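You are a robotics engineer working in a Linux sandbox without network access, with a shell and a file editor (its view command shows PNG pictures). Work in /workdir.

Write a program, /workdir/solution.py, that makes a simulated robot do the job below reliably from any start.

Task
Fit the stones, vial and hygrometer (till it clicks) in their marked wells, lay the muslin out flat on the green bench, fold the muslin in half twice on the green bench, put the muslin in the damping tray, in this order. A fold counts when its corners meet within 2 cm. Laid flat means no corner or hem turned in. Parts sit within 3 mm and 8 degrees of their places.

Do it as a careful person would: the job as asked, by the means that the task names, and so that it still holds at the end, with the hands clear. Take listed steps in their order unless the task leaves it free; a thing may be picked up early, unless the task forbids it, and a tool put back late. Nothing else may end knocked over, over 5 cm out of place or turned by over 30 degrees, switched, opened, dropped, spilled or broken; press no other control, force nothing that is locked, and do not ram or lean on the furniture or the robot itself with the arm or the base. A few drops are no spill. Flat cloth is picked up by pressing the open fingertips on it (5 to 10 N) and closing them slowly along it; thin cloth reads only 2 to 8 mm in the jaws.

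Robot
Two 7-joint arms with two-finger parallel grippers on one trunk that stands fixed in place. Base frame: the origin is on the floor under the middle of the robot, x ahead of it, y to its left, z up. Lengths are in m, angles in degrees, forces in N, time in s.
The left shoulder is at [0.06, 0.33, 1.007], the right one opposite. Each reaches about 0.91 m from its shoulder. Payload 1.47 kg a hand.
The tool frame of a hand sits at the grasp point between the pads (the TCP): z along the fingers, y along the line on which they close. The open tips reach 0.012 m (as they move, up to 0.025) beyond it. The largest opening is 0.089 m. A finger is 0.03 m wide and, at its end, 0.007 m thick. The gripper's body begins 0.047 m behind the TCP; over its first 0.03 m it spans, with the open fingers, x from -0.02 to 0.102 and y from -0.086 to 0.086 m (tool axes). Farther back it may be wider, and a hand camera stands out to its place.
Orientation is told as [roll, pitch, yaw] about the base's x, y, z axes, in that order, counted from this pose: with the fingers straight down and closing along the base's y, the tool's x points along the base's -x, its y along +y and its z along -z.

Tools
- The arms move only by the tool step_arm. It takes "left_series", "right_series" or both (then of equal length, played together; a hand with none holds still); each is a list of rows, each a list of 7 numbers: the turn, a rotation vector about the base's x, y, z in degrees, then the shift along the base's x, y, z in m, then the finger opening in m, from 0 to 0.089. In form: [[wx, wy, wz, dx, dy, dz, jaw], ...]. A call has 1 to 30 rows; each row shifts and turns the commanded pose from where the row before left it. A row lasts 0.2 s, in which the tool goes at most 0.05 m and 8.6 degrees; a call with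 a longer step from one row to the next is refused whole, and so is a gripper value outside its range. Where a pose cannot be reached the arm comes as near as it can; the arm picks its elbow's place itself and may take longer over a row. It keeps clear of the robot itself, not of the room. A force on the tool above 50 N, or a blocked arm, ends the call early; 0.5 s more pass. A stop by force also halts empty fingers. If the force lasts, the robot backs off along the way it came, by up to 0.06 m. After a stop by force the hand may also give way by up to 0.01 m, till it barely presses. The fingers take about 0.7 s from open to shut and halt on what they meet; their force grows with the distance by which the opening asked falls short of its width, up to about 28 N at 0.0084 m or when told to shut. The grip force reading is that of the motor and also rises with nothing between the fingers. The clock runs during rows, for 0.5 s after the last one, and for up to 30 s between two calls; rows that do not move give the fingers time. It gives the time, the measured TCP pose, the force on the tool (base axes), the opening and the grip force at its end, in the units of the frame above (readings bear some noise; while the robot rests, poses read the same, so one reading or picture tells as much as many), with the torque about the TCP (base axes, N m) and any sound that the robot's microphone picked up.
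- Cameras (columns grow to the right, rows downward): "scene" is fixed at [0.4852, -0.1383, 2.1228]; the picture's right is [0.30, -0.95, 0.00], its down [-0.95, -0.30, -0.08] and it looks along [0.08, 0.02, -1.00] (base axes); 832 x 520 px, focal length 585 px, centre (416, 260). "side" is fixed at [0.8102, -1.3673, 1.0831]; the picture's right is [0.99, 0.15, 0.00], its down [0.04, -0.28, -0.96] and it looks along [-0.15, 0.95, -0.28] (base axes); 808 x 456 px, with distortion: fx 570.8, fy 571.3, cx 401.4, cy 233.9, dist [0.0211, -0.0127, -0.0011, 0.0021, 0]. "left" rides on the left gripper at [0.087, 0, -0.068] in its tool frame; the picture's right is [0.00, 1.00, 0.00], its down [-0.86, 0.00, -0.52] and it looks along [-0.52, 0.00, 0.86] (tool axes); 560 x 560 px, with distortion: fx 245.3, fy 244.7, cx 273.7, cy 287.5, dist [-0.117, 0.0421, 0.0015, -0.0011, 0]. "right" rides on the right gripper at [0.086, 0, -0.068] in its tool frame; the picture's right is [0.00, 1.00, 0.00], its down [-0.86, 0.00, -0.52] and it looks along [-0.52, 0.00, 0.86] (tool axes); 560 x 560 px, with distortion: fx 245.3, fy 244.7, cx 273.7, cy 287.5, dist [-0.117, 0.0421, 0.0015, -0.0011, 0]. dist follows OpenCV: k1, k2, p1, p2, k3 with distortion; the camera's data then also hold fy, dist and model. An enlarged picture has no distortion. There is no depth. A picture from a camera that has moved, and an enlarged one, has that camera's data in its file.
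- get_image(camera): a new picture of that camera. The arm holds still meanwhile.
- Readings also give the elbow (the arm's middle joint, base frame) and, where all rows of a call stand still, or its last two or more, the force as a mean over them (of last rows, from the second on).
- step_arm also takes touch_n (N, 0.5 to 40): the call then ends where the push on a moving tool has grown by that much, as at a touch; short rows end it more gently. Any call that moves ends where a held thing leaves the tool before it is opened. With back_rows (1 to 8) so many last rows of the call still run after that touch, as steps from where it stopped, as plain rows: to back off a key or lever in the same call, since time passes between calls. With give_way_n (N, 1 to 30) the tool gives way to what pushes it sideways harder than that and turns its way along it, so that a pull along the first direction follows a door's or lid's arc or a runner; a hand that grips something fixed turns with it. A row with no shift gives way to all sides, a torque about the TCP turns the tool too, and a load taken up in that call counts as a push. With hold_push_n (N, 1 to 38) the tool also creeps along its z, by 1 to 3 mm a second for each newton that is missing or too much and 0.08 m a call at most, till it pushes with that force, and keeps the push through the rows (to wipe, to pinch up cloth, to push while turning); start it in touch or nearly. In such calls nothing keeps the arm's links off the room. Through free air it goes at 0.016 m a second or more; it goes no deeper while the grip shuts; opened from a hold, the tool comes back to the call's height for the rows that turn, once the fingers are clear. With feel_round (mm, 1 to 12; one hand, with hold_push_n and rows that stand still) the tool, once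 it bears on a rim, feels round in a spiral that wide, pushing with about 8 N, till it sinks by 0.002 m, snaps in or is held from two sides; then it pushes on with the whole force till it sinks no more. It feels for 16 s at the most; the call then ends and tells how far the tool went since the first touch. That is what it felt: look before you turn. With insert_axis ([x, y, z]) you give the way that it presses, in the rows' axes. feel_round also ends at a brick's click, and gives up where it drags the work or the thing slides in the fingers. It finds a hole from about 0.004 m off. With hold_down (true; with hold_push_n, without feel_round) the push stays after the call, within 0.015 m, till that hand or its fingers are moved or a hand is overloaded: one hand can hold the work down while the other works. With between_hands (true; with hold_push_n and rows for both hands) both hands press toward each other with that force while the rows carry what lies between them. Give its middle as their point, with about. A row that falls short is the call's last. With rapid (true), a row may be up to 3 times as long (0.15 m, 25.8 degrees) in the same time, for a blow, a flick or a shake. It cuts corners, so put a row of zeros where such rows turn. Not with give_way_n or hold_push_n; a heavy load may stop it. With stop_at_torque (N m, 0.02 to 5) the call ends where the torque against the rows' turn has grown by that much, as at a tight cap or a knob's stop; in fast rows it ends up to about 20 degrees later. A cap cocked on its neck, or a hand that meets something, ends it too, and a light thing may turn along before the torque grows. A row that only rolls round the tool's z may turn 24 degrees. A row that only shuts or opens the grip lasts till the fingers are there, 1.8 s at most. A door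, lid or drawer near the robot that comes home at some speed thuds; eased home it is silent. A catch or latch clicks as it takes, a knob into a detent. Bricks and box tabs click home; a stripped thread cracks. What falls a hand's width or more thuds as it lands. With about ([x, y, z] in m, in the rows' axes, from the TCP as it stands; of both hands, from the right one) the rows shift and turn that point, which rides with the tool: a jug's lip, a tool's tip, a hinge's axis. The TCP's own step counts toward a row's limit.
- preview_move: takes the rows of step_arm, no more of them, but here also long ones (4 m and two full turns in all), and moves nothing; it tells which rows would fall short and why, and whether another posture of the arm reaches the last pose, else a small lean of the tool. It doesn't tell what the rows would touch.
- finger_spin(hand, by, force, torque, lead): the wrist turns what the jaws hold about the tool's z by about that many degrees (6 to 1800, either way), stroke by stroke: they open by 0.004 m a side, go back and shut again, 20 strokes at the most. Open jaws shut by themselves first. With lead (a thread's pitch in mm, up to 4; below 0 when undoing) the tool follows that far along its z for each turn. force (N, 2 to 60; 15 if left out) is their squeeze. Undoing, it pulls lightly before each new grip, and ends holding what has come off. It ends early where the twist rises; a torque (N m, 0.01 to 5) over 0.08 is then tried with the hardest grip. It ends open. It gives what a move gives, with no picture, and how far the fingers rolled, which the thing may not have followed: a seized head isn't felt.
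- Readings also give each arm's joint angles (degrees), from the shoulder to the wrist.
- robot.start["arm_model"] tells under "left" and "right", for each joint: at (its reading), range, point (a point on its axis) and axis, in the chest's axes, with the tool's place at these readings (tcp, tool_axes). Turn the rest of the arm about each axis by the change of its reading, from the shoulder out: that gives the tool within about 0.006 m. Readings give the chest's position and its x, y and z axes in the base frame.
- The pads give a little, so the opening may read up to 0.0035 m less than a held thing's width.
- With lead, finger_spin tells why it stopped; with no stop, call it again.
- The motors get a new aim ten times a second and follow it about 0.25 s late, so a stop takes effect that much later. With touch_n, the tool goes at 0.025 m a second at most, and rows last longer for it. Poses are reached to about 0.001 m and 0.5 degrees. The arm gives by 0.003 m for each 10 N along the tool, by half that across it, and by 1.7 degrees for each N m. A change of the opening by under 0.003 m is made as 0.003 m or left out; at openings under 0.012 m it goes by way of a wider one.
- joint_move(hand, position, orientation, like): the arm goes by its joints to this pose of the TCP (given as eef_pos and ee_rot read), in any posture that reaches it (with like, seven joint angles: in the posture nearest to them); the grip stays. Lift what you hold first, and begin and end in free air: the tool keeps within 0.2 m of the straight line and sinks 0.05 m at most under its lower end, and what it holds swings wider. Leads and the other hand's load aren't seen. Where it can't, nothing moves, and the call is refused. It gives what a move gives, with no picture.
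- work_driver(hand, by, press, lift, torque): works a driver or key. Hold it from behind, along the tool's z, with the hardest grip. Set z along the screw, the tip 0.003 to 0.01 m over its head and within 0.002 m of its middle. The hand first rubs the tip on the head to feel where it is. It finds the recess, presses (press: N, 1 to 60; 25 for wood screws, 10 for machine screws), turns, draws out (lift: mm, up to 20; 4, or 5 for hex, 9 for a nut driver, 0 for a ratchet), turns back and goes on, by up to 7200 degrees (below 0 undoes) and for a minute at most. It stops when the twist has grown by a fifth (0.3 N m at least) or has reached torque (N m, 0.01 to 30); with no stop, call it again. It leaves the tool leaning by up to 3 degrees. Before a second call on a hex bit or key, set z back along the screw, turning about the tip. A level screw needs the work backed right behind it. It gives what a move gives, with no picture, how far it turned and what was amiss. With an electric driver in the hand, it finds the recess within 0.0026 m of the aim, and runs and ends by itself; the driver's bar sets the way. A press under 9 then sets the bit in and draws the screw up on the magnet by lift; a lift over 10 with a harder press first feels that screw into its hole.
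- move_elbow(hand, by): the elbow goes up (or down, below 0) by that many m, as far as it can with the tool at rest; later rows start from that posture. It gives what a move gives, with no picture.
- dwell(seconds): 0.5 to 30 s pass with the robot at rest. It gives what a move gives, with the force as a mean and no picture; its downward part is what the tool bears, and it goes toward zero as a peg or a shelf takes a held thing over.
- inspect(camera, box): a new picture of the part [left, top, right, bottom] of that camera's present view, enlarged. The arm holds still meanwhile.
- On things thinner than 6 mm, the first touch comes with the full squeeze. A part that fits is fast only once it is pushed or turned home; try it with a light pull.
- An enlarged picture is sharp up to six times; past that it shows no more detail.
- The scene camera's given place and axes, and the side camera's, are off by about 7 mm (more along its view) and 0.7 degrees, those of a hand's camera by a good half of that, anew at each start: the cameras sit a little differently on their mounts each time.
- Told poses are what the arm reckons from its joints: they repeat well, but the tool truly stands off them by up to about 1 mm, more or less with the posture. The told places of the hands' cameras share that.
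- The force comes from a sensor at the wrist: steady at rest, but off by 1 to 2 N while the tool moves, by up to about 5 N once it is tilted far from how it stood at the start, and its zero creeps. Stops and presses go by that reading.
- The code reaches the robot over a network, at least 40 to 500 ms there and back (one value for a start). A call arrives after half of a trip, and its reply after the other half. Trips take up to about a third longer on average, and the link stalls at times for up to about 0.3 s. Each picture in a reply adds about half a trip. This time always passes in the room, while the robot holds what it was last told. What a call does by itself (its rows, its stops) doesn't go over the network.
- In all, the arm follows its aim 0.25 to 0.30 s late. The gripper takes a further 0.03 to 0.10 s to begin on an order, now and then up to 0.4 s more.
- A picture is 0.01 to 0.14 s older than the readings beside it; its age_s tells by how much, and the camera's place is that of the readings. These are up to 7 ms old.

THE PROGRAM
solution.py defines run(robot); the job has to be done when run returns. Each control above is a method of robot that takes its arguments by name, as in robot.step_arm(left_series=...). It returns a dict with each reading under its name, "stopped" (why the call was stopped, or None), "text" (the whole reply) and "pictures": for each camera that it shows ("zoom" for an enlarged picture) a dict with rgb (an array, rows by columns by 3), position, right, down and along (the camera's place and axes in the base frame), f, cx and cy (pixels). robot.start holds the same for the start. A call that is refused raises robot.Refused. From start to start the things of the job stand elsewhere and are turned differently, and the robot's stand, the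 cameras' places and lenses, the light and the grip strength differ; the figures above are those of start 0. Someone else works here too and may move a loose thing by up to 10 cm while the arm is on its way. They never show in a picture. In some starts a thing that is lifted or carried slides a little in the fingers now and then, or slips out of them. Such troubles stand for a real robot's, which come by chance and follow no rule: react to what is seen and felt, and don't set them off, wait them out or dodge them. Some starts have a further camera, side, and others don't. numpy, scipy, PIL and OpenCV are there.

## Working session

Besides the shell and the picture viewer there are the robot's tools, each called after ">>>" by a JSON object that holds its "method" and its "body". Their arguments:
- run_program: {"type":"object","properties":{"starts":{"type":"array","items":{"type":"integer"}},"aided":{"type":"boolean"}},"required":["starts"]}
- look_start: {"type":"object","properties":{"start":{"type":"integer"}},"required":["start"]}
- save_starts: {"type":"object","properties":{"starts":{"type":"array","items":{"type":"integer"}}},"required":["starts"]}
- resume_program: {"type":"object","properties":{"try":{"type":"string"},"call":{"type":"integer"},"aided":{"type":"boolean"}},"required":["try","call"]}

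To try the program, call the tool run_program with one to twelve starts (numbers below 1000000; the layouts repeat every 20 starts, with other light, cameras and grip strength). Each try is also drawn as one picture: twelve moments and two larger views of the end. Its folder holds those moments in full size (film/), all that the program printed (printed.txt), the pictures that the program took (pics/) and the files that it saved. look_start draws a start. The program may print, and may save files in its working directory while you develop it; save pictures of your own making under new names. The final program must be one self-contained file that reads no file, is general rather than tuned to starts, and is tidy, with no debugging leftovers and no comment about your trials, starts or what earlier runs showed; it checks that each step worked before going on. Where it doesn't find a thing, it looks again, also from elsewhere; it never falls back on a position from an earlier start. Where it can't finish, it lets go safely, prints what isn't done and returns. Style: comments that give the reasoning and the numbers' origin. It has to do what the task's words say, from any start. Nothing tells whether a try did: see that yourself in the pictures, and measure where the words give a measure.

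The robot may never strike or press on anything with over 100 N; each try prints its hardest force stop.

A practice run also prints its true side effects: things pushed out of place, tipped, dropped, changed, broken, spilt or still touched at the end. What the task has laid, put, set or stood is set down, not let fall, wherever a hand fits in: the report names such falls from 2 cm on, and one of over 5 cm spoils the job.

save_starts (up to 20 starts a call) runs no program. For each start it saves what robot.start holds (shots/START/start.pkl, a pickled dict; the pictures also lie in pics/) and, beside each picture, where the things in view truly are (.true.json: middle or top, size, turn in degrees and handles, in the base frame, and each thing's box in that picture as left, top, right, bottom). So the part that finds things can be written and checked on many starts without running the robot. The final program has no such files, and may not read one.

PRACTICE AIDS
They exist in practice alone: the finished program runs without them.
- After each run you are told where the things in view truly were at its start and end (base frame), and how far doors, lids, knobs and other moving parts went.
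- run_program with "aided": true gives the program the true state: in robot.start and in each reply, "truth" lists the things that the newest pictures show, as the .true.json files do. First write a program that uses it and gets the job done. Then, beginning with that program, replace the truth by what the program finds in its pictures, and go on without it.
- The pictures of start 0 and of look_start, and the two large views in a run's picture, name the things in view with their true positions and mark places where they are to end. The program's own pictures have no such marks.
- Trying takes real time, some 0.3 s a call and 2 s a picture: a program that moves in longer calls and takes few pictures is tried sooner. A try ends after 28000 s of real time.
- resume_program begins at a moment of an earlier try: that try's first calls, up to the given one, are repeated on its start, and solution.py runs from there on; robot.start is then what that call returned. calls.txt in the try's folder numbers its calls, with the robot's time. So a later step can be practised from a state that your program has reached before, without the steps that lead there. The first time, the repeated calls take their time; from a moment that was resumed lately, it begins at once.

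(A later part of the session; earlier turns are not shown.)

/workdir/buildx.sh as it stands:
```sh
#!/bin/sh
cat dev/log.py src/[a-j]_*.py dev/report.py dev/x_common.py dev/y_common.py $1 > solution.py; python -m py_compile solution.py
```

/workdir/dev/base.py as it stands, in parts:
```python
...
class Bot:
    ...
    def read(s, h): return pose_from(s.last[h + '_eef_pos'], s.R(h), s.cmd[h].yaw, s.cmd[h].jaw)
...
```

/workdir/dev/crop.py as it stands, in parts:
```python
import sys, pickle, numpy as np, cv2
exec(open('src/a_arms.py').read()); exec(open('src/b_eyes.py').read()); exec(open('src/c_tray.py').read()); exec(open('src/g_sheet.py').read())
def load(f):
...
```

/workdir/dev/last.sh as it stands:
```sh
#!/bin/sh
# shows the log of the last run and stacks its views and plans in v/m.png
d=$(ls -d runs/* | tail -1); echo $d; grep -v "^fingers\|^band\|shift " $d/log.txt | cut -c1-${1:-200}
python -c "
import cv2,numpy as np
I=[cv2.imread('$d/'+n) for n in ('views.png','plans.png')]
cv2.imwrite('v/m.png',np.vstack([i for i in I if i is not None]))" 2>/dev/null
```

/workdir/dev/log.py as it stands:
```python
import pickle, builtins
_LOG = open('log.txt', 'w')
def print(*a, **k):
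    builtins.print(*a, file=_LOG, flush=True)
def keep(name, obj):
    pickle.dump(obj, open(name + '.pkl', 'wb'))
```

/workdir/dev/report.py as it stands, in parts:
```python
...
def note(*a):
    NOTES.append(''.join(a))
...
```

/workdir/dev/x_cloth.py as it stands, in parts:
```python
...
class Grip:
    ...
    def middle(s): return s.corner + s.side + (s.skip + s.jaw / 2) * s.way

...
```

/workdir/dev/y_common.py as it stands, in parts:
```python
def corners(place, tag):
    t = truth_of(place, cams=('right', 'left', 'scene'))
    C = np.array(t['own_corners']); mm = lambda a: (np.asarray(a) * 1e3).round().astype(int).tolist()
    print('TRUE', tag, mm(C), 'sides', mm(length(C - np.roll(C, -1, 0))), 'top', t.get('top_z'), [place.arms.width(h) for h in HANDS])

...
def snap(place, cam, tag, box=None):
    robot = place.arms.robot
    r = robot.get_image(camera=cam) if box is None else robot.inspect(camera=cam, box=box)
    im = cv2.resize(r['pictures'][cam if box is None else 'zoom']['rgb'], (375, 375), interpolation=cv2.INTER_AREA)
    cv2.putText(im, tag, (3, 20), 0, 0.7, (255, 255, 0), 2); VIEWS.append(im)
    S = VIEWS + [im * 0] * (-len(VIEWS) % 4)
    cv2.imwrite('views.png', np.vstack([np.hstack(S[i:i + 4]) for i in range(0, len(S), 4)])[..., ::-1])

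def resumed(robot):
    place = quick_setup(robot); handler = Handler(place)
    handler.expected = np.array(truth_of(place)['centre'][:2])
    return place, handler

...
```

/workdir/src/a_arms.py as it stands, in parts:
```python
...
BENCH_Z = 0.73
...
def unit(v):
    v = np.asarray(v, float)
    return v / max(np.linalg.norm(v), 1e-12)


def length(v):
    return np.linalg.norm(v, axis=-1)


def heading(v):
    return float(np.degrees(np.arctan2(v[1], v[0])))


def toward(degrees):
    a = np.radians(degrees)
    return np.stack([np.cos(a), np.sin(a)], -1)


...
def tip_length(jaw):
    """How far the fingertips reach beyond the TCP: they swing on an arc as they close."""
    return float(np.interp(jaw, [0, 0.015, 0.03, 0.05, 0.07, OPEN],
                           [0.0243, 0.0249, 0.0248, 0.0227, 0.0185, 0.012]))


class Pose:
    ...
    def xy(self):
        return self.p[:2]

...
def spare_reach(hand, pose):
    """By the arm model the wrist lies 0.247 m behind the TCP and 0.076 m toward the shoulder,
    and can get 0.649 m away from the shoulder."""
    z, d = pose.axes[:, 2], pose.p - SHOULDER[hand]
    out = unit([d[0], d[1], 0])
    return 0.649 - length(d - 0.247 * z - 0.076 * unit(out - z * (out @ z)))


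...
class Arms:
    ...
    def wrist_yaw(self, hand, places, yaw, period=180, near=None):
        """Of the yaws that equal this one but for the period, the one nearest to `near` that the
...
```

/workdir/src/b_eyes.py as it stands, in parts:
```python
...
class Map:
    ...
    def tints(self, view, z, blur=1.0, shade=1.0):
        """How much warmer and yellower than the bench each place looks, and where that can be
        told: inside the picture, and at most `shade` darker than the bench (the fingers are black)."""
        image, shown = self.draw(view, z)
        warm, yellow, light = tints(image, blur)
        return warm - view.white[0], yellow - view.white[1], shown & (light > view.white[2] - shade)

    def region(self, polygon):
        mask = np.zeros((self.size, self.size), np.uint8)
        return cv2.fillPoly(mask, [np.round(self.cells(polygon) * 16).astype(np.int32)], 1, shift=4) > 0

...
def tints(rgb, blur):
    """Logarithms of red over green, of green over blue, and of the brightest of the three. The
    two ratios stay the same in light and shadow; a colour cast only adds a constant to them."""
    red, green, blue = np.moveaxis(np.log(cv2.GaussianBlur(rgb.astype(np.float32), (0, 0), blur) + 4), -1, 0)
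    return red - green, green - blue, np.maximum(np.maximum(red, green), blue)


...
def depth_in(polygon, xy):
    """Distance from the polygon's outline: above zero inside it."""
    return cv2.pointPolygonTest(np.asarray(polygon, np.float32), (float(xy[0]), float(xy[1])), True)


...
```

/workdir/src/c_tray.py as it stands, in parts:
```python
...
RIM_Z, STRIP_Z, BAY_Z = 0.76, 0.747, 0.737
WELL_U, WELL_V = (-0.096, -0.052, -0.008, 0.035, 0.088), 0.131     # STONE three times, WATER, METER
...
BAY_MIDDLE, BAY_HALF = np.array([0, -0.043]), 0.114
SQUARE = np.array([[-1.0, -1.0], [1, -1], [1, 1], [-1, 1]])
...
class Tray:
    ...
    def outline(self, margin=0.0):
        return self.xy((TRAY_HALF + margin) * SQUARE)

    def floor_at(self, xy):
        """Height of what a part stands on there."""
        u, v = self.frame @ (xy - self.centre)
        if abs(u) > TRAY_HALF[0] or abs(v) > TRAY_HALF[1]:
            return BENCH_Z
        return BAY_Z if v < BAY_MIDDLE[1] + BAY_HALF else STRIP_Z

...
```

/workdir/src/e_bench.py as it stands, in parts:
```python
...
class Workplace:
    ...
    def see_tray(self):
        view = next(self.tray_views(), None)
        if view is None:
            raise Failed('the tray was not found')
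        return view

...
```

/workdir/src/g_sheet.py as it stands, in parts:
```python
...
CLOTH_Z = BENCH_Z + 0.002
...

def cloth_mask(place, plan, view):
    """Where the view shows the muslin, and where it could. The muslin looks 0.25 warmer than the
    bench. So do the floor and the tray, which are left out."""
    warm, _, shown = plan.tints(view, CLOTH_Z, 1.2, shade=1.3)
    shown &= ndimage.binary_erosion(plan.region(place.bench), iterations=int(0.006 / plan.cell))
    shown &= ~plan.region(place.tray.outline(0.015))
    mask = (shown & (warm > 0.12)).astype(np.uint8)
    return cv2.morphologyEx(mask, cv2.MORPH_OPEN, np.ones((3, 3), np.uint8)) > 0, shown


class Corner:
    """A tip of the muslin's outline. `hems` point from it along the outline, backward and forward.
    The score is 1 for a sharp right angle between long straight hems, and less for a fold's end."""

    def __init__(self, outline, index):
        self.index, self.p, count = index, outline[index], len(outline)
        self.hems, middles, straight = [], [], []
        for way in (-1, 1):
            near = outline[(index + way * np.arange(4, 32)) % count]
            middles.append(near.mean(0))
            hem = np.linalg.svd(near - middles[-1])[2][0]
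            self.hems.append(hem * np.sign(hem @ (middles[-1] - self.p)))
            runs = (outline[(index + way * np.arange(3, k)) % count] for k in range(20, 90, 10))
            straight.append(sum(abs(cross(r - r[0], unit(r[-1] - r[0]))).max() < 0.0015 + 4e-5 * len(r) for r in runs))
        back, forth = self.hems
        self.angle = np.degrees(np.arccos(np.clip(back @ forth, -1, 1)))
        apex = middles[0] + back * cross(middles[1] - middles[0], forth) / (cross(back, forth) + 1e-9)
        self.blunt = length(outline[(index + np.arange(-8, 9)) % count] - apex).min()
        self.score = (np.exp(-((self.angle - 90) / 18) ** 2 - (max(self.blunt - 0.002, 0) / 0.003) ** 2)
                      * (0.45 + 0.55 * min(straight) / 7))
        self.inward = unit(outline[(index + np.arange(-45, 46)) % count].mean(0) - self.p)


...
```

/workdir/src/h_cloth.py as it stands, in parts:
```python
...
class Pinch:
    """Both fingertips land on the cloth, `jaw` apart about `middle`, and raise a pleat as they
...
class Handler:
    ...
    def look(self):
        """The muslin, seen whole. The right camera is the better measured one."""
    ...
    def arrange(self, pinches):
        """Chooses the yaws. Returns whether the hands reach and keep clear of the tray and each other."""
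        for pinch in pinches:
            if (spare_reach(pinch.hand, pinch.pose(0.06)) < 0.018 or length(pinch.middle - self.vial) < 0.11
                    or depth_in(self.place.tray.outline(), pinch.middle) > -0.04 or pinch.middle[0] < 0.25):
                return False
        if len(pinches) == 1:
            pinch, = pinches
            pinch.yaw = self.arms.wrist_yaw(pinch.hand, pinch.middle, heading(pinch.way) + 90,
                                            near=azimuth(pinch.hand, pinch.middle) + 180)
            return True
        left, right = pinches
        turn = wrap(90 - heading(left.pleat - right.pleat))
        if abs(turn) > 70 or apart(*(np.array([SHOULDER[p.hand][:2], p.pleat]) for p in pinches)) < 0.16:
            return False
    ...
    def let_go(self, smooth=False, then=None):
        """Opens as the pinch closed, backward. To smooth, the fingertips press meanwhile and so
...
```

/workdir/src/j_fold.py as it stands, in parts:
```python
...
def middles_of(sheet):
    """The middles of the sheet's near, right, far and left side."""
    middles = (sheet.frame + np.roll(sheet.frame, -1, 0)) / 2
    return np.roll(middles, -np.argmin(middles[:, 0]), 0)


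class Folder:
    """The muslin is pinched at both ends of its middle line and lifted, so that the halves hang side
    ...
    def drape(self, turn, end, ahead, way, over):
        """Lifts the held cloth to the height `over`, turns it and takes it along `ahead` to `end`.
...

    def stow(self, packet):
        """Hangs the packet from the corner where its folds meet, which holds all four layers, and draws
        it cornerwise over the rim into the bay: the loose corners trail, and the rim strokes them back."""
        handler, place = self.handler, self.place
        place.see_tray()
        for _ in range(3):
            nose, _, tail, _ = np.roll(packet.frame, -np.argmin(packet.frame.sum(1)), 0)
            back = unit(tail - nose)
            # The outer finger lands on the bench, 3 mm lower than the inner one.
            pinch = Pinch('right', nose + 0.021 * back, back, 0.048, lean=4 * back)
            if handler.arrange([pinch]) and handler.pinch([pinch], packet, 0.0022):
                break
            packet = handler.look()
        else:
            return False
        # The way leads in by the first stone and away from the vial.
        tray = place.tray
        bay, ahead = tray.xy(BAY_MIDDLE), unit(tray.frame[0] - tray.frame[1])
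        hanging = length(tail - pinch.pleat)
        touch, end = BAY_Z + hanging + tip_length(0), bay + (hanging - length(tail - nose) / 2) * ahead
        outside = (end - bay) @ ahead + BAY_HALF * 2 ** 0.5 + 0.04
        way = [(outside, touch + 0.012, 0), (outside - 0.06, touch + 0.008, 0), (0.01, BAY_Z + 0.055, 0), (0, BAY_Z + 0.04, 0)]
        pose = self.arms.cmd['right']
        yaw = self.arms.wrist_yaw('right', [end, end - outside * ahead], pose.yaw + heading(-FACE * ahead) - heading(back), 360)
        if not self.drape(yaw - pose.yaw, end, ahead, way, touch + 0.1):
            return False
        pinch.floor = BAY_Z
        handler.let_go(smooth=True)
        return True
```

View /workdir/v/m.png

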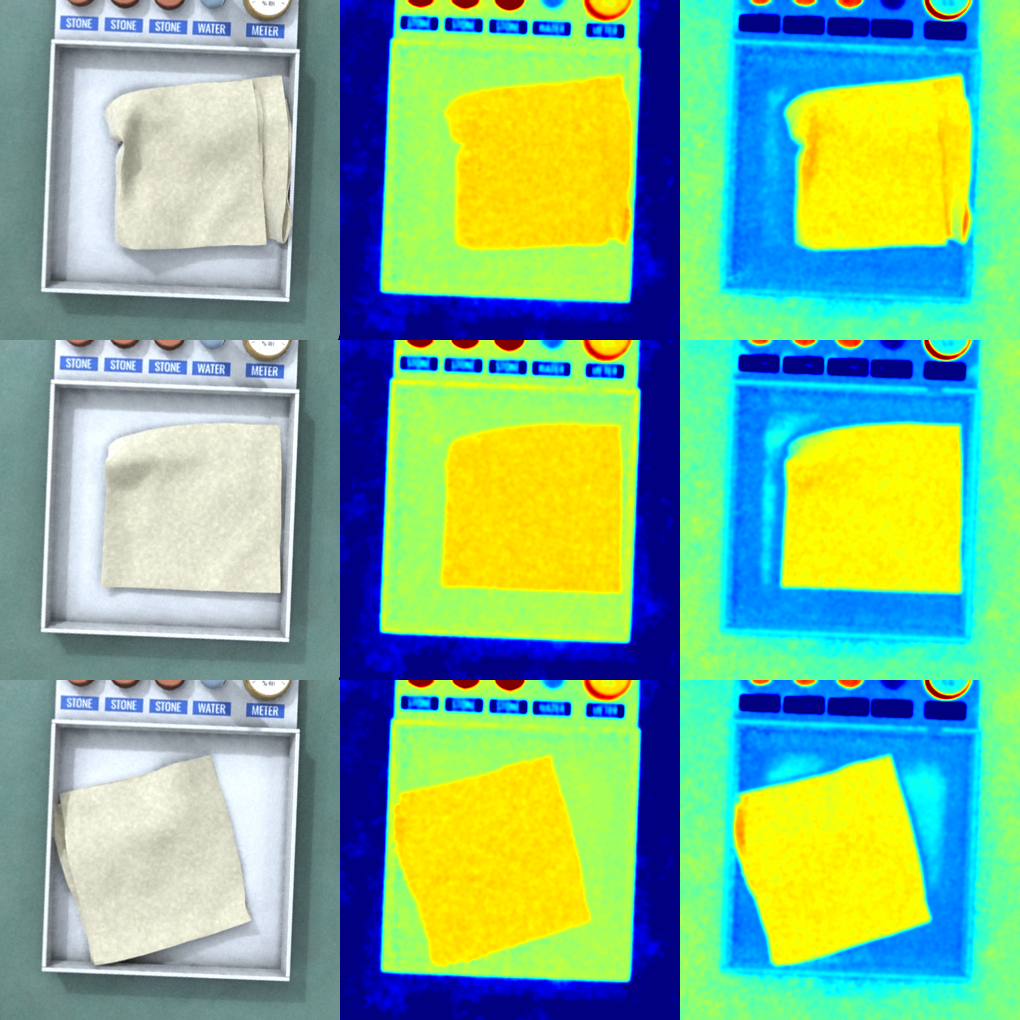

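```bash
cd /workdir; python - <<'E'
p='src/g_sheet.py'; s=open(p).read()
i=s.index('def cloth_mask'); j=s.index('class Corner')
s=s[:i]+'''def cloth_mask(place, plan, view):
    """Where the view shows the muslin, and where it could. The muslin looks 0.25 warmer than the
    bench. So do the floor and the parts, which are left out, and the tray, which is 0.14 less yellow."""
    tray = place.tray
    z = CLOTH_Z + 0.01 * (tray.floor_at(plan.places.mean((0, 1))) == BAY_Z)
    warm, yellow, shown = plan.tints(view, z, 1.2, shade=1.3)
    shown &= ndimage.binary_erosion(plan.region(place.bench), iterations=int(0.006 / plan.cell))
    shown &= ~plan.region(tray.xy([0, WELL_V] + [0.135, 0.052] * SQUARE))
    mask = (shown & (warm > 0.12) & ((yellow > 0) | ~plan.region(tray.outline(0.03)))).astype(np.uint8)
    return cv2.morphologyEx(mask, cv2.MORPH_OPEN, np.ones((3, 3), np.uint8)) > 0, shown


'''+s[j:]
open(p,'w').write(s)
p='src/h_cloth.py'; s=open(p).read()
s=s.replace('''            if (spare_reach(pinch.hand, pinch.pose(0.06)) < 0.018 or length(pinch.middle - self.vial) < 0.11
                    or depth_in(self.place.tray.outline(), pinch.middle) > -0.04 or pinch.middle[0] < 0.25):
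                return False
''','''            pinch.floor = self.place.tray.floor_at(pinch.middle)
            room = depth_in(self.place.tray.outline(), pinch.middle)
            if (spare_reach(pinch.hand, pinch.pose(0.06)) < 0.018 or length(pinch.middle - self.vial) < 0.11
                    or abs(room) < 0.035 or pinch.floor == STRIP_Z or pinch.middle[0] < 0.25):
                return False
''')
open(p,'w').write(s)
p='src/j_fold.py'; s=open(p).read()
i=s.index('    def stow(self, packet):')
s=s[:i]+'''    def stow(self, packet, front=None):
        """Hangs the packet from its last fold, which holds all four layers, and draws it over the
        tray's rim into the bay: the rim strokes the loose corners back, so that none buckles under."""
        handler, place = self.handler, self.place
        if front is None: place.see_tray()
        tray = place.tray
        for _ in range(3):
            points = packet.frame if KITE else middles_of(packet)
            nose, _, tail, _ = np.roll(points, -np.argmax(points @ (front if front is not None else [-1, -KITE])), 0)
            back = unit(tail - nose)
            # The outer finger lands on the bench, 3 mm lower than the inner one.
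            pinch = Pinch('right', nose + (0.021 if KITE else 0.016) * back, back, 0.048 if KITE else 0.042, lean=4 * back)
            if handler.arrange([pinch]) and handler.pinch([pinch], packet, 0.0022):
                break
            packet = handler.look()
        else:
            return False
        bay = tray.xy(BAY_MIDDLE)
        ahead = self.ahead = unit(tray.frame[0] - tray.frame[1]) if KITE else tray.frame[0] * np.sign(tray.frame[0] @ toward(-135))
        hanging, rim = (0.195, 0.145) if KITE else (0.16, 0.12)
        reach = length(tail - nose) / 2 + 0.006 - length(pinch.pleat - nose)
        end, low = bay + reach * ahead, BENCH_Z + tip_length(0)
        way = [(reach + rim + 0.11, low + hanging + 0.017, 0), (reach + rim, low + hanging - 0.01, 0),
               (reach + rim - 0.03, low + hanging - 0.02, 0), (0.045, low + 0.035, 0), (0, low + 0.02, 0)]
        pose = self.arms.cmd['right']
        yaw = self.arms.wrist_yaw('right', [end, end - way[0][0] * ahead], pose.yaw + heading(-FACE * ahead) - heading(back), 360)
        if not self.drape(yaw - pose.yaw, end, ahead, way, low + hanging + 0.11):
            return False
        pinch.floor = BAY_Z
        handler.let_go(smooth=True)
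        handler.expected = bay
        return True
'''
open(p,'w').write(s)
open('dev/y4.py','w').write('''
ROUNDS = 5; DRAG = 0.035; FACE = 1; KITE = 0
def run(robot):
    import traceback
    try:
        place, handler = resumed(robot)
        arms = place.arms; folder = Folder(handler); packet = handler.look()
        carry, pinch = handler.carry, handler.pinch
        def hooked(stations, **o):
            if len(stations) == 4:
                carry(stations[:2], **o); corners(place, 'rim'); snap(place, 'right', 'rim')
                stations = stations[2:]
            r = carry(stations, **o); corners(place, 'carried'); snap(place, 'right', 'carried'); return r
        handler.carry = hooked
        for k in range(3):
            print('stow', folder.stow(packet, folder.ahead if k else None)); note('tray'); packet = handler.look(); snap(place, 'right', 'end')
    except Exception:
        print(traceback.format_exc())
''')
E
./buildx.sh dev/y4.py
```

```text
(no output)
```

>>> {"method": "resume_program", "body": {"try": "029_start300", "call": 307, "aided": true}}

```text
start 300: the program ran to its end; ended at 640 s after 76 calls; force stops 0; side effects: none; picture: runs/031_start300/film.png
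truly, at the start (base frame, m): damping tray middle [0.473, -0.455, 0.745], turned -3.0 degrees; clay stone middle [0.413, -0.562, 0.749], turned 177.0 degrees; clay stone middle [0.416, -0.494, 0.749], turned 177.0 degrees; clay stone middle [0.419, -0.427, 0.749], turned 177.0 degrees; water vial middle [0.528, -0.458, 0.774], turned 177.0 degrees; hygrometer middle [0.523, -0.558, 0.748], turned -3.0 degrees; muslin middle [0.637, 0.291, 0.752], its own corners [[0.654, 0.315, 0.734], [0.727, 0.339, 0.746], [0.583, 0.263, 0.768], [0.489, 0.279, 0.734]], 21% lying open; green bench top [0.68, -0.18, 0.73], turned -90.0 degrees; damper top [0.471, -0.498, 0.737], turned -3.0 degrees
truly, at the end (base frame, m): damping tray middle [0.472, -0.455, 0.745], turned -3.0 degrees; clay stone middle [0.471, -0.324, 0.749], turned 177.0 degrees; clay stone middle [0.428, -0.321, 0.749], turned -176.0 degrees; clay stone middle [0.383, -0.32, 0.749], turned 177.0 degrees; water vial middle [0.513, -0.326, 0.774], turned 177.0 degrees; hygrometer middle [0.567, -0.329, 0.748], turned -3.0 degrees; muslin middle [0.466, -0.502, 0.74], its own corners [[0.519, -0.407, 0.738], [0.544, -0.433, 0.74], [0.571, -0.436, 0.738], [0.582, -0.447, 0.741]], 29% lying open; green bench top [0.68, -0.18, 0.73], turned -90.0 degrees; damper top [0.47, -0.498, 0.737], turned -3.0 degrees
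```

```bash
cd /workdir; dev/last.sh
```

```text
runs/031_start300
LOOK 1  t528 a0.26 0.26 size [168, 174, 179, 181] gaps [0, 1, 6, 3] dent 1 true [2, 4, 6, 12, 13, 14]
   fit 200 0.86 0.29
   widths [0.003] [[0.428, 0.095]] [277]
TRUE carried [[728, -439, 754], [716, -445, 739], [717, -435, 738], [701, -435, 743]] sides [20, 10, 17, 29] top 0.921 [0.087, 0.003]
TRUE rim [[618, -411, 734], [632, -425, 731], [630, -416, 731], [622, -420, 731]] sides [20, 9, 9, 10] top 0.883 [0.087, 0.003]
TRUE carried [[558, -406, 739], [572, -420, 740], [573, -411, 739], [571, -414, 738]] sides [20, 9, 4, 15] top 0.767 [0.087, 0.003]
stow True
LOOK 2 tray t572 a0.25 0.26 size [174, 159, 171, 176] gaps [1, 2, 10, 3] dent 1 true [4, 6, 9, 15, 16, 20]
   widths [0.011] [[0.414, -0.491]] [90]
TRUE carried [[729, -421, 781], [724, -442, 755], [707, -425, 742], [692, -441, 731]] sides [34, 27, 25, 65] top 0.929 [0.087, 0.011]
TRUE rim [[603, -411, 749], [621, -429, 733], [627, -418, 731], [636, -436, 731]] sides [30, 13, 20, 45] top 0.892 [0.087, 0.011]
TRUE carried [[545, -406, 738], [568, -426, 739], [580, -417, 738], [590, -430, 741]] sides [30, 15, 17, 51] top 0.771 [0.087, 0.011]
stow True
LOOK 3 tray t605 a0.26 0.28 size [171, 169, 177, 189] gaps [3, 0, 15, 8] dent 6 true [15, 17, 22, 31, 37, 52]
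   widths [0.0027] [[0.414, -0.49]] [88]
TRUE carried [[706, -422, 794], [708, -446, 767], [705, -444, 737], [684, -458, 731]] sides [36, 30, 26, 76] top 0.934 [0.087, 0.0027]
TRUE rim [[591, -414, 762], [610, -437, 741], [632, -437, 731], [638, -452, 732]] sides [36, 24, 16, 67] top 0.897 [0.087, 0.0027]
TRUE carried [[520, -408, 738], [546, -433, 740], [574, -436, 739], [584, -447, 741]] sides [36, 28, 15, 75] top 0.778 [0.087, 0.003]
stow True
LOOK 4 tray t639 a0.27 0.29 size [173, 175, 171, 201] gaps [3, 4, 15, 15] dent 12 true [16, 27, 36, 41, 60, 75]
```

View /workdir/v/m.png

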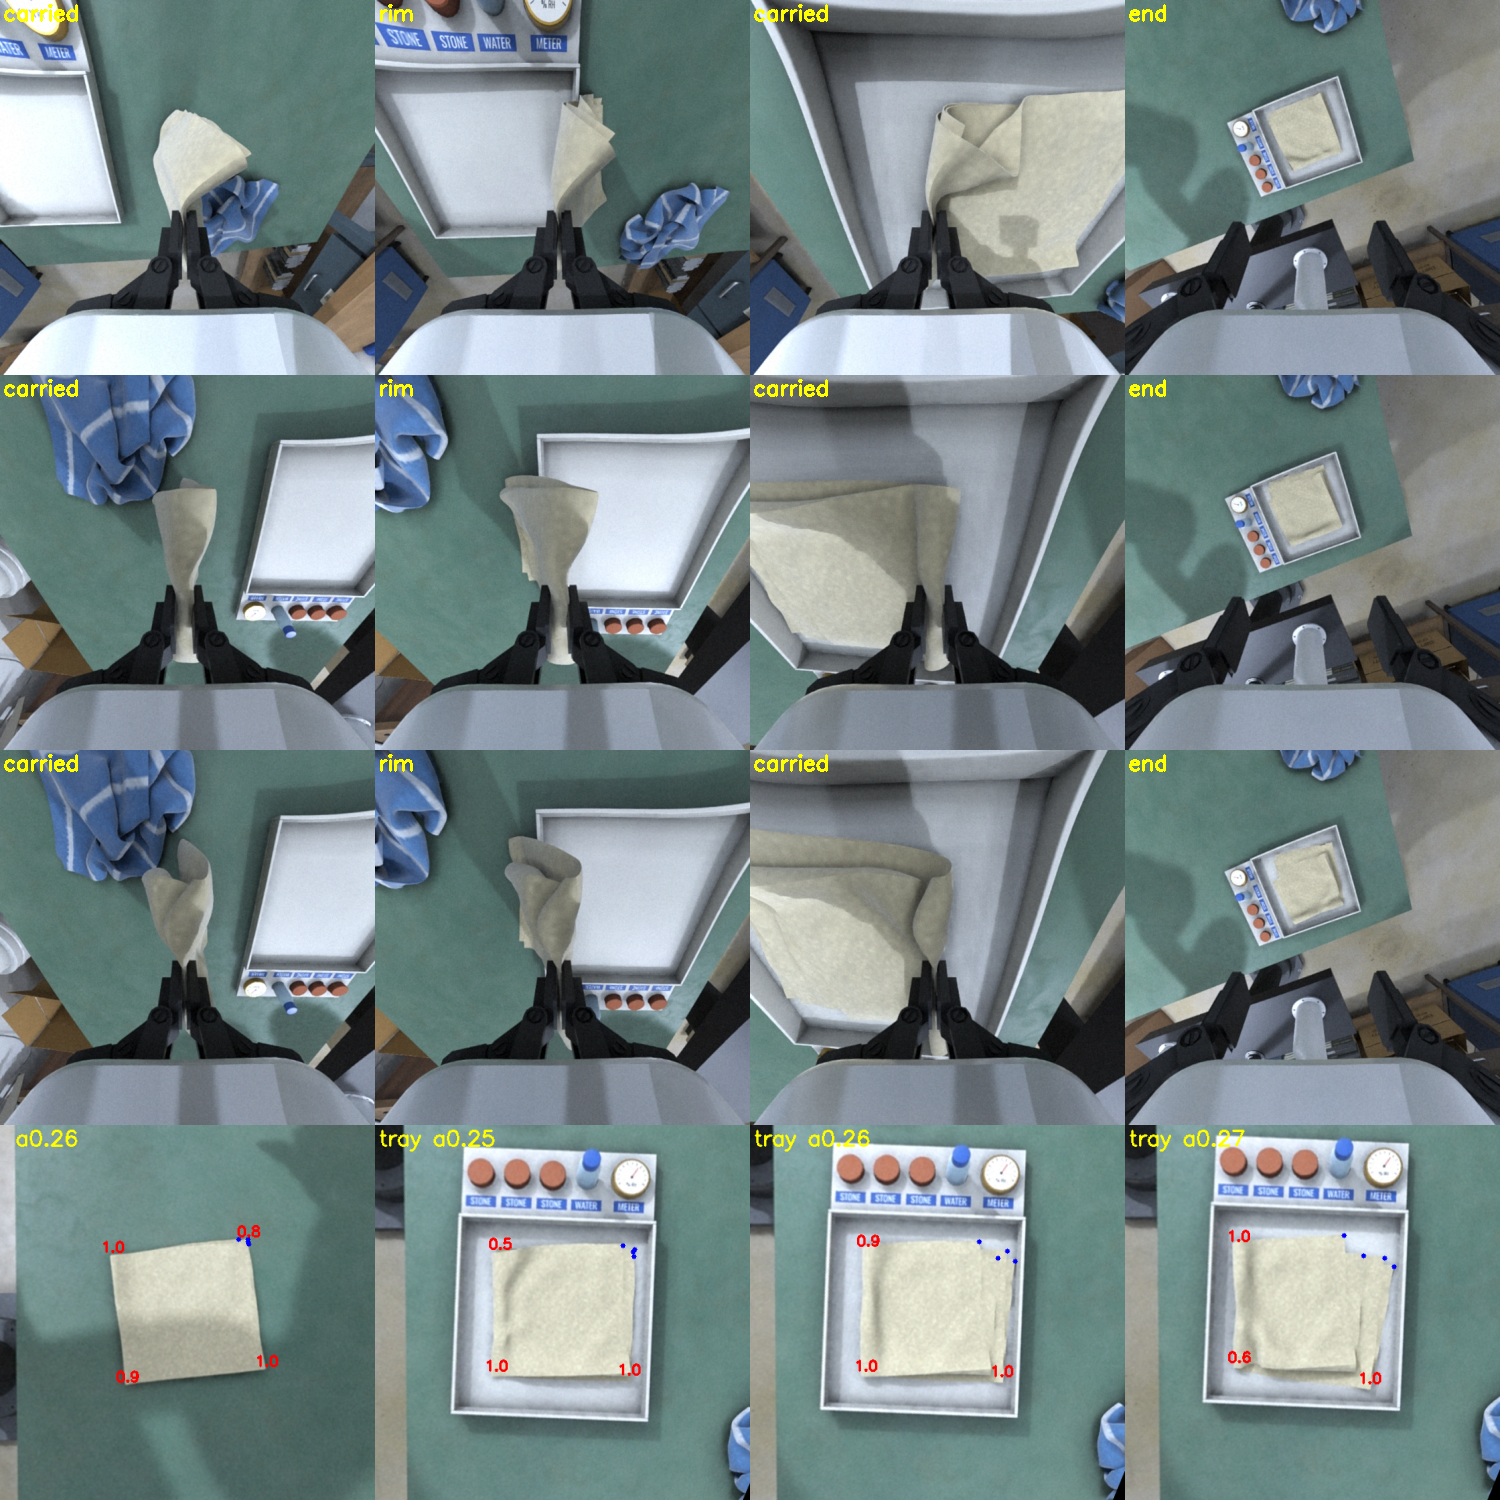

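```bash
cd /workdir; sed -i 's/KITE = 0/KITE = 1/' dev/y4.py; ./buildx.sh dev/y4.py
```

```text
(no output)
```

>>> {"method": "resume_program", "body": {"try": "029_start300", "call": 307, "aided": true}}

```text
start 300: the program ran to its end; ended at 641 s after 76 calls; force stops 0; side effects: none; picture: runs/032_start300/film.png
truly, at the start (base frame, m): damping tray middle [0.473, -0.455, 0.745], turned -3.0 degrees; clay stone middle [0.413, -0.562, 0.749], turned 177.0 degrees; clay stone middle [0.416, -0.494, 0.749], turned 177.0 degrees; clay stone middle [0.419, -0.427, 0.749], turned 177.0 degrees; water vial middle [0.528, -0.458, 0.774], turned 177.0 degrees; hygrometer middle [0.523, -0.558, 0.748], turned -3.0 degrees; muslin middle [0.637, 0.291, 0.752], its own corners [[0.654, 0.315, 0.734], [0.727, 0.339, 0.746], [0.583, 0.263, 0.768], [0.489, 0.279, 0.734]], 21% lying open; green bench top [0.68, -0.18, 0.73], turned -90.0 degrees; damper top [0.471, -0.498, 0.737], turned -3.0 degrees
truly, at the end (base frame, m): damping tray middle [0.473, -0.455, 0.745], turned -3.0 degrees; clay stone middle [0.471, -0.324, 0.749], turned 177.0 degrees; clay stone middle [0.428, -0.321, 0.749], turned -176.0 degrees; clay stone middle [0.383, -0.32, 0.749], turned 177.0 degrees; water vial middle [0.514, -0.326, 0.774], turned 177.0 degrees; hygrometer middle [0.567, -0.329, 0.748], turned -3.0 degrees; muslin middle [0.452, -0.506, 0.74], its own corners [[0.362, -0.438, 0.748], [0.363, -0.435, 0.748], [0.358, -0.436, 0.75], [0.358, -0.446, 0.745]], 26% lying open; green bench top [0.68, -0.18, 0.73], turned -90.0 degrees; damper top [0.471, -0.498, 0.737], turned -3.0 degrees
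```

```bash
cd /workdir; dev/last.sh
```

```text
runs/032_start300
LOOK 1  t528 a0.26 0.26 size [168, 175, 180, 181] gaps [0, 1, 6, 3] dent 1 true [2, 4, 6, 12, 13, 14]
   fit 204 0.92 0.29
   widths [0.0027] [[0.434, 0.027]] [140]
TRUE carried [[286, -330, 739], [303, -337, 733], [296, -346, 731], [296, -354, 733]] sides [19, 12, 8, 27] top 0.959 [0.087, 0.0027]
TRUE rim [[306, -388, 732], [308, -370, 731], [303, -383, 731], [311, -392, 730]] sides [18, 14, 12, 7] top 0.922 [0.087, 0.0027]
TRUE carried [[371, -441, 741], [377, -425, 738], [365, -435, 740], [364, -443, 739]] sides [17, 16, 8, 8] top 0.766 [0.087, 0.0027]
stow True
LOOK 2 tray t569 a0.25 0.26 size [161, 175, 181, 174] gaps [2, 5, 5, 13] dent 1 true [7, 8, 9, 16, 17, 21]
   widths [0.0027] [[0.538, -0.57]] [231]
TRUE carried [[273, -332, 738], [289, -335, 731], [282, -345, 731], [281, -355, 734]] sides [18, 12, 10, 25] top 0.959 [0.087, 0.0027]
TRUE rim [[305, -377, 732], [306, -367, 731], [301, -381, 731], [308, -396, 731]] sides [10, 15, 17, 19] top 0.922 [0.087, 0.0027]
TRUE carried [[372, -434, 741], [374, -424, 738], [362, -434, 739], [361, -446, 738]] sides [11, 16, 12, 17] top 0.767 [0.087, 0.0027]
stow True
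LOOK 3 tray t605 a0.26 0.27 size [160, 178, 189, 169] gaps [4, 3, 3, 13] dent 1 true [10, 11, 12, 16, 17, 26]
   widths [0.0046] [[0.538, -0.566]] [233]
TRUE carried [[246, -314, 733], [249, -315, 730], [251, -331, 724], [252, -334, 734]] sides [4, 17, 10, 21] top 0.96 [0.087, 0.0046]
TRUE rim [[286, -376, 731], [289, -374, 731], [283, -382, 731], [298, -397, 731]] sides [4, 10, 21, 24] top 0.923 [0.087, 0.0049]
TRUE carried [[362, -437, 750], [363, -433, 749], [358, -434, 751], [358, -445, 748]] sides [4, 5, 11, 9] top 0.766 [0.087, 0.0049]
stow True
LOOK 4 tray t640 a0.25 0.26 size [160, 172, 187, 170] gaps [6, 2, 3, 4] dent 1 true [3, 5, 5, 9, 11, 12]
```

View /workdir/v/m.png

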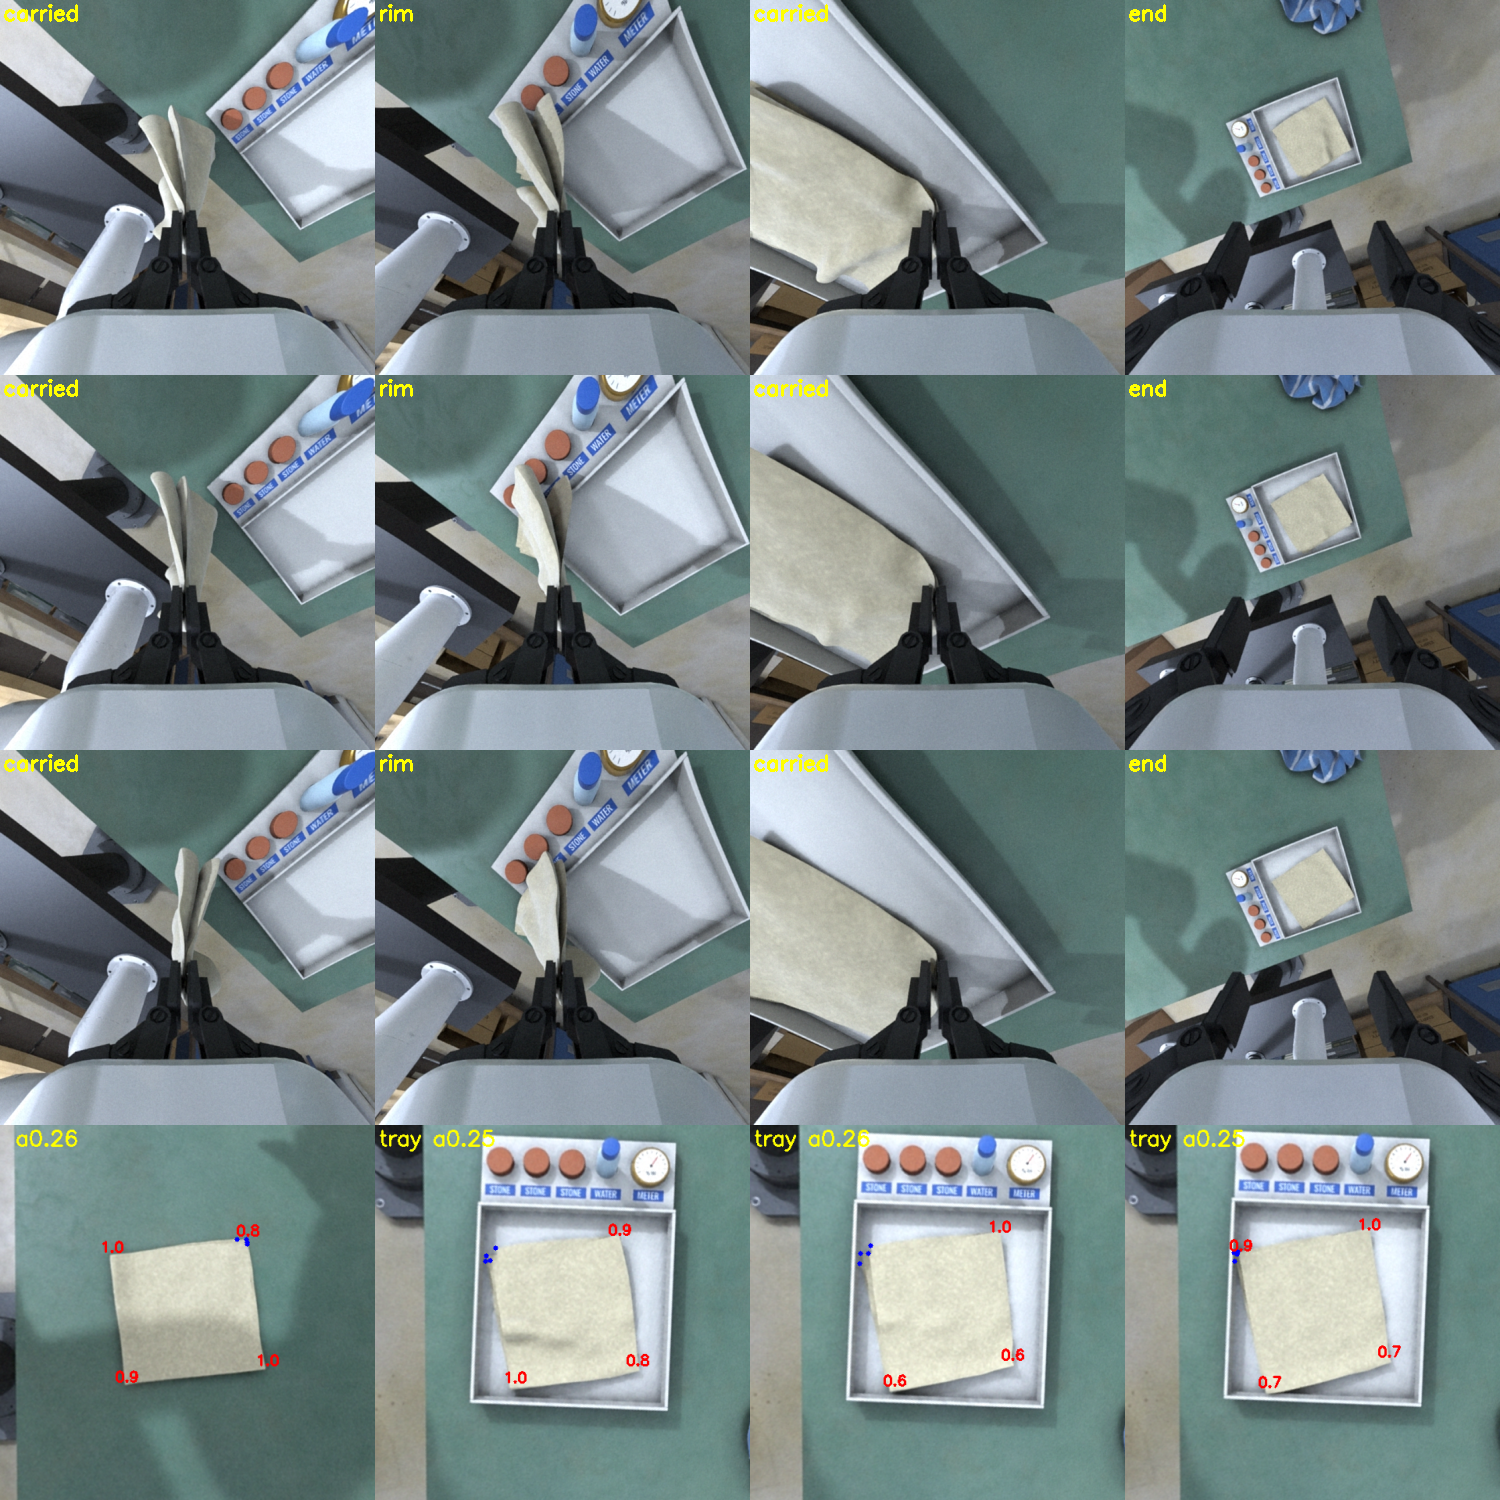

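```bash
cd /workdir; python - <<'E'
p='src/j_fold.py'; s=open(p).read()
s=s.replace('''        hanging, rim = (0.195, 0.145) if KITE else (0.16, 0.12)
''','''        hanging, rim = 0.195, 0.15
        pinch.lean = -FACE * TILT * back
''')
s=s.replace('''        way = [(reach + rim + 0.11, low + hanging + 0.017, 0), (reach + rim, low + hanging - 0.01, 0),
               (reach + rim - 0.03, low + hanging - 0.02, 0), (0.045, low + 0.035, 0), (0, low + 0.02, 0)]
''','''        way = [(reach + rim + 0.11, low + hanging + 0.022, 0), (reach + rim + 0.01, low + hanging - 0.005, 0),
               (reach + rim - 0.03, low + hanging - 0.02, 0), (0.045, low + 0.035, TILT), (0, low + 0.02, TILT)]
''')
open(p,'w').write(s)
E
sed -i 's/FACE = 1; KITE = 1/FACE = -1; KITE = 1; TILT = 40/' dev/y4.py; ./buildx.sh dev/y4.py
```

```text
(no output)
```

>>> {"method": "resume_program", "body": {"try": "029_start300", "call": 307, "aided": true}}

```text
start 300: the program ran to its end; ended at 669 s after 80 calls; force stops 0; side effects: none; picture: runs/033_start300/film.png
truly, at the start (base frame, m): damping tray middle [0.473, -0.455, 0.745], turned -3.0 degrees; clay stone middle [0.413, -0.562, 0.749], turned 177.0 degrees; clay stone middle [0.416, -0.494, 0.749], turned 177.0 degrees; clay stone middle [0.419, -0.427, 0.749], turned 177.0 degrees; water vial middle [0.528, -0.458, 0.774], turned 177.0 degrees; hygrometer middle [0.523, -0.558, 0.748], turned -3.0 degrees; muslin middle [0.637, 0.291, 0.752], its own corners [[0.654, 0.315, 0.734], [0.727, 0.339, 0.746], [0.583, 0.263, 0.768], [0.489, 0.279, 0.734]], 21% lying open; green bench top [0.68, -0.18, 0.73], turned -90.0 degrees; damper top [0.471, -0.498, 0.737], turned -3.0 degrees
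truly, at the end (base frame, m): damping tray middle [0.473, -0.455, 0.745], turned -3.0 degrees; clay stone middle [0.471, -0.324, 0.749], turned 177.0 degrees; clay stone middle [0.428, -0.321, 0.749], turned -176.0 degrees; clay stone middle [0.383, -0.32, 0.749], turned 177.0 degrees; water vial middle [0.514, -0.326, 0.774], turned 177.0 degrees; hygrometer middle [0.567, -0.329, 0.748], turned -3.0 degrees; muslin middle [0.456, -0.471, 0.748], its own corners [[0.425, -0.46, 0.738], [0.367, -0.405, 0.738], [0.395, -0.377, 0.76], [0.423, -0.368, 0.765]], 24% lying open; green bench top [0.68, -0.18, 0.73], turned -90.0 degrees; damper top [0.471, -0.498, 0.737], turned -3.0 degrees
```

```bash
cd /workdir; dev/last.sh
```

```text
runs/033_start300
LOOK 1  t527 a0.26 0.26 size [168, 174, 180, 181] gaps [0, 1, 6, 2] dent 1 true [2, 4, 6, 12, 13, 14]
   fit 204 0.85 0.34
   widths [0.0027] [[0.433, 0.028]] [140]
TRUE carried [[334, -331, 756], [320, -312, 746], [330, -304, 738], [322, -285, 744]] sides [26, 15, 21, 49] top 0.964 [0.087, 0.0027]
TRUE rim [[360, -370, 748], [344, -354, 731], [342, -332, 733], [349, -322, 744]] sides [28, 22, 16, 49] top 0.922 [0.087, 0.0027]
TRUE carried [[432, -406, 738], [402, -411, 738], [407, -395, 738], [418, -393, 738]] sides [30, 17, 11, 19] top 0.766 [0.087, 0.0027]
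stow True
LOOK 2 tray t571 a0.25 0.26 size [163, 182, 171, 174] gaps [9, 10, 12, 11] dent 4 true [12, 14, 16, 21, 27, 30]
   widths [0.0046] [[0.509, -0.56]] [212]
TRUE carried [[281, -359, 739], [303, -359, 739], [310, -372, 737], [310, -370, 749]] sides [22, 15, 12, 33] top 0.965 [0.087, 0.0046]
TRUE rim [[303, -443, 731], [305, -429, 731], [306, -432, 731], [330, -432, 731]] sides [14, 3, 24, 29] top 0.922 [0.087, 0.0046]
TRUE carried [[358, -448, 760], [360, -437, 750], [358, -438, 750], [367, -445, 738]] sides [15, 2, 17, 24] top 0.769 [0.087, 0.0046]
stow True
LOOK 3 tray t618 a0.24 0.25 size [165, 159, 184, 168] gaps [10, 4, 7, 10] dent 5 true [6, 16, 20, 20, 26, 33]
   widths [0.0027] [[0.513, -0.546]] [235]
TRUE carried [[350, -354, 771], [301, -309, 747], [307, -281, 732], [316, -268, 735]] sides [71, 32, 16, 99] top 0.958 [0.087, 0.0023]
TRUE rim [[429, -442, 738], [362, -367, 730], [335, -315, 731], [351, -301, 733]] sides [101, 59, 21, 161] top 0.916 [0.087, 0.0023]
TRUE carried [[448, -472, 739], [388, -413, 738], [421, -378, 757], [444, -376, 764]] sides [84, 52, 24, 99] top 0.778 [0.087, 0.0023]
stow True
LOOK 4 tray t668 a0.23 0.24 size [183, 143, 171, 168] gaps [19, 26, 10, 13] dent 8 true [30, 45, 72, 80, 91, 96]
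```

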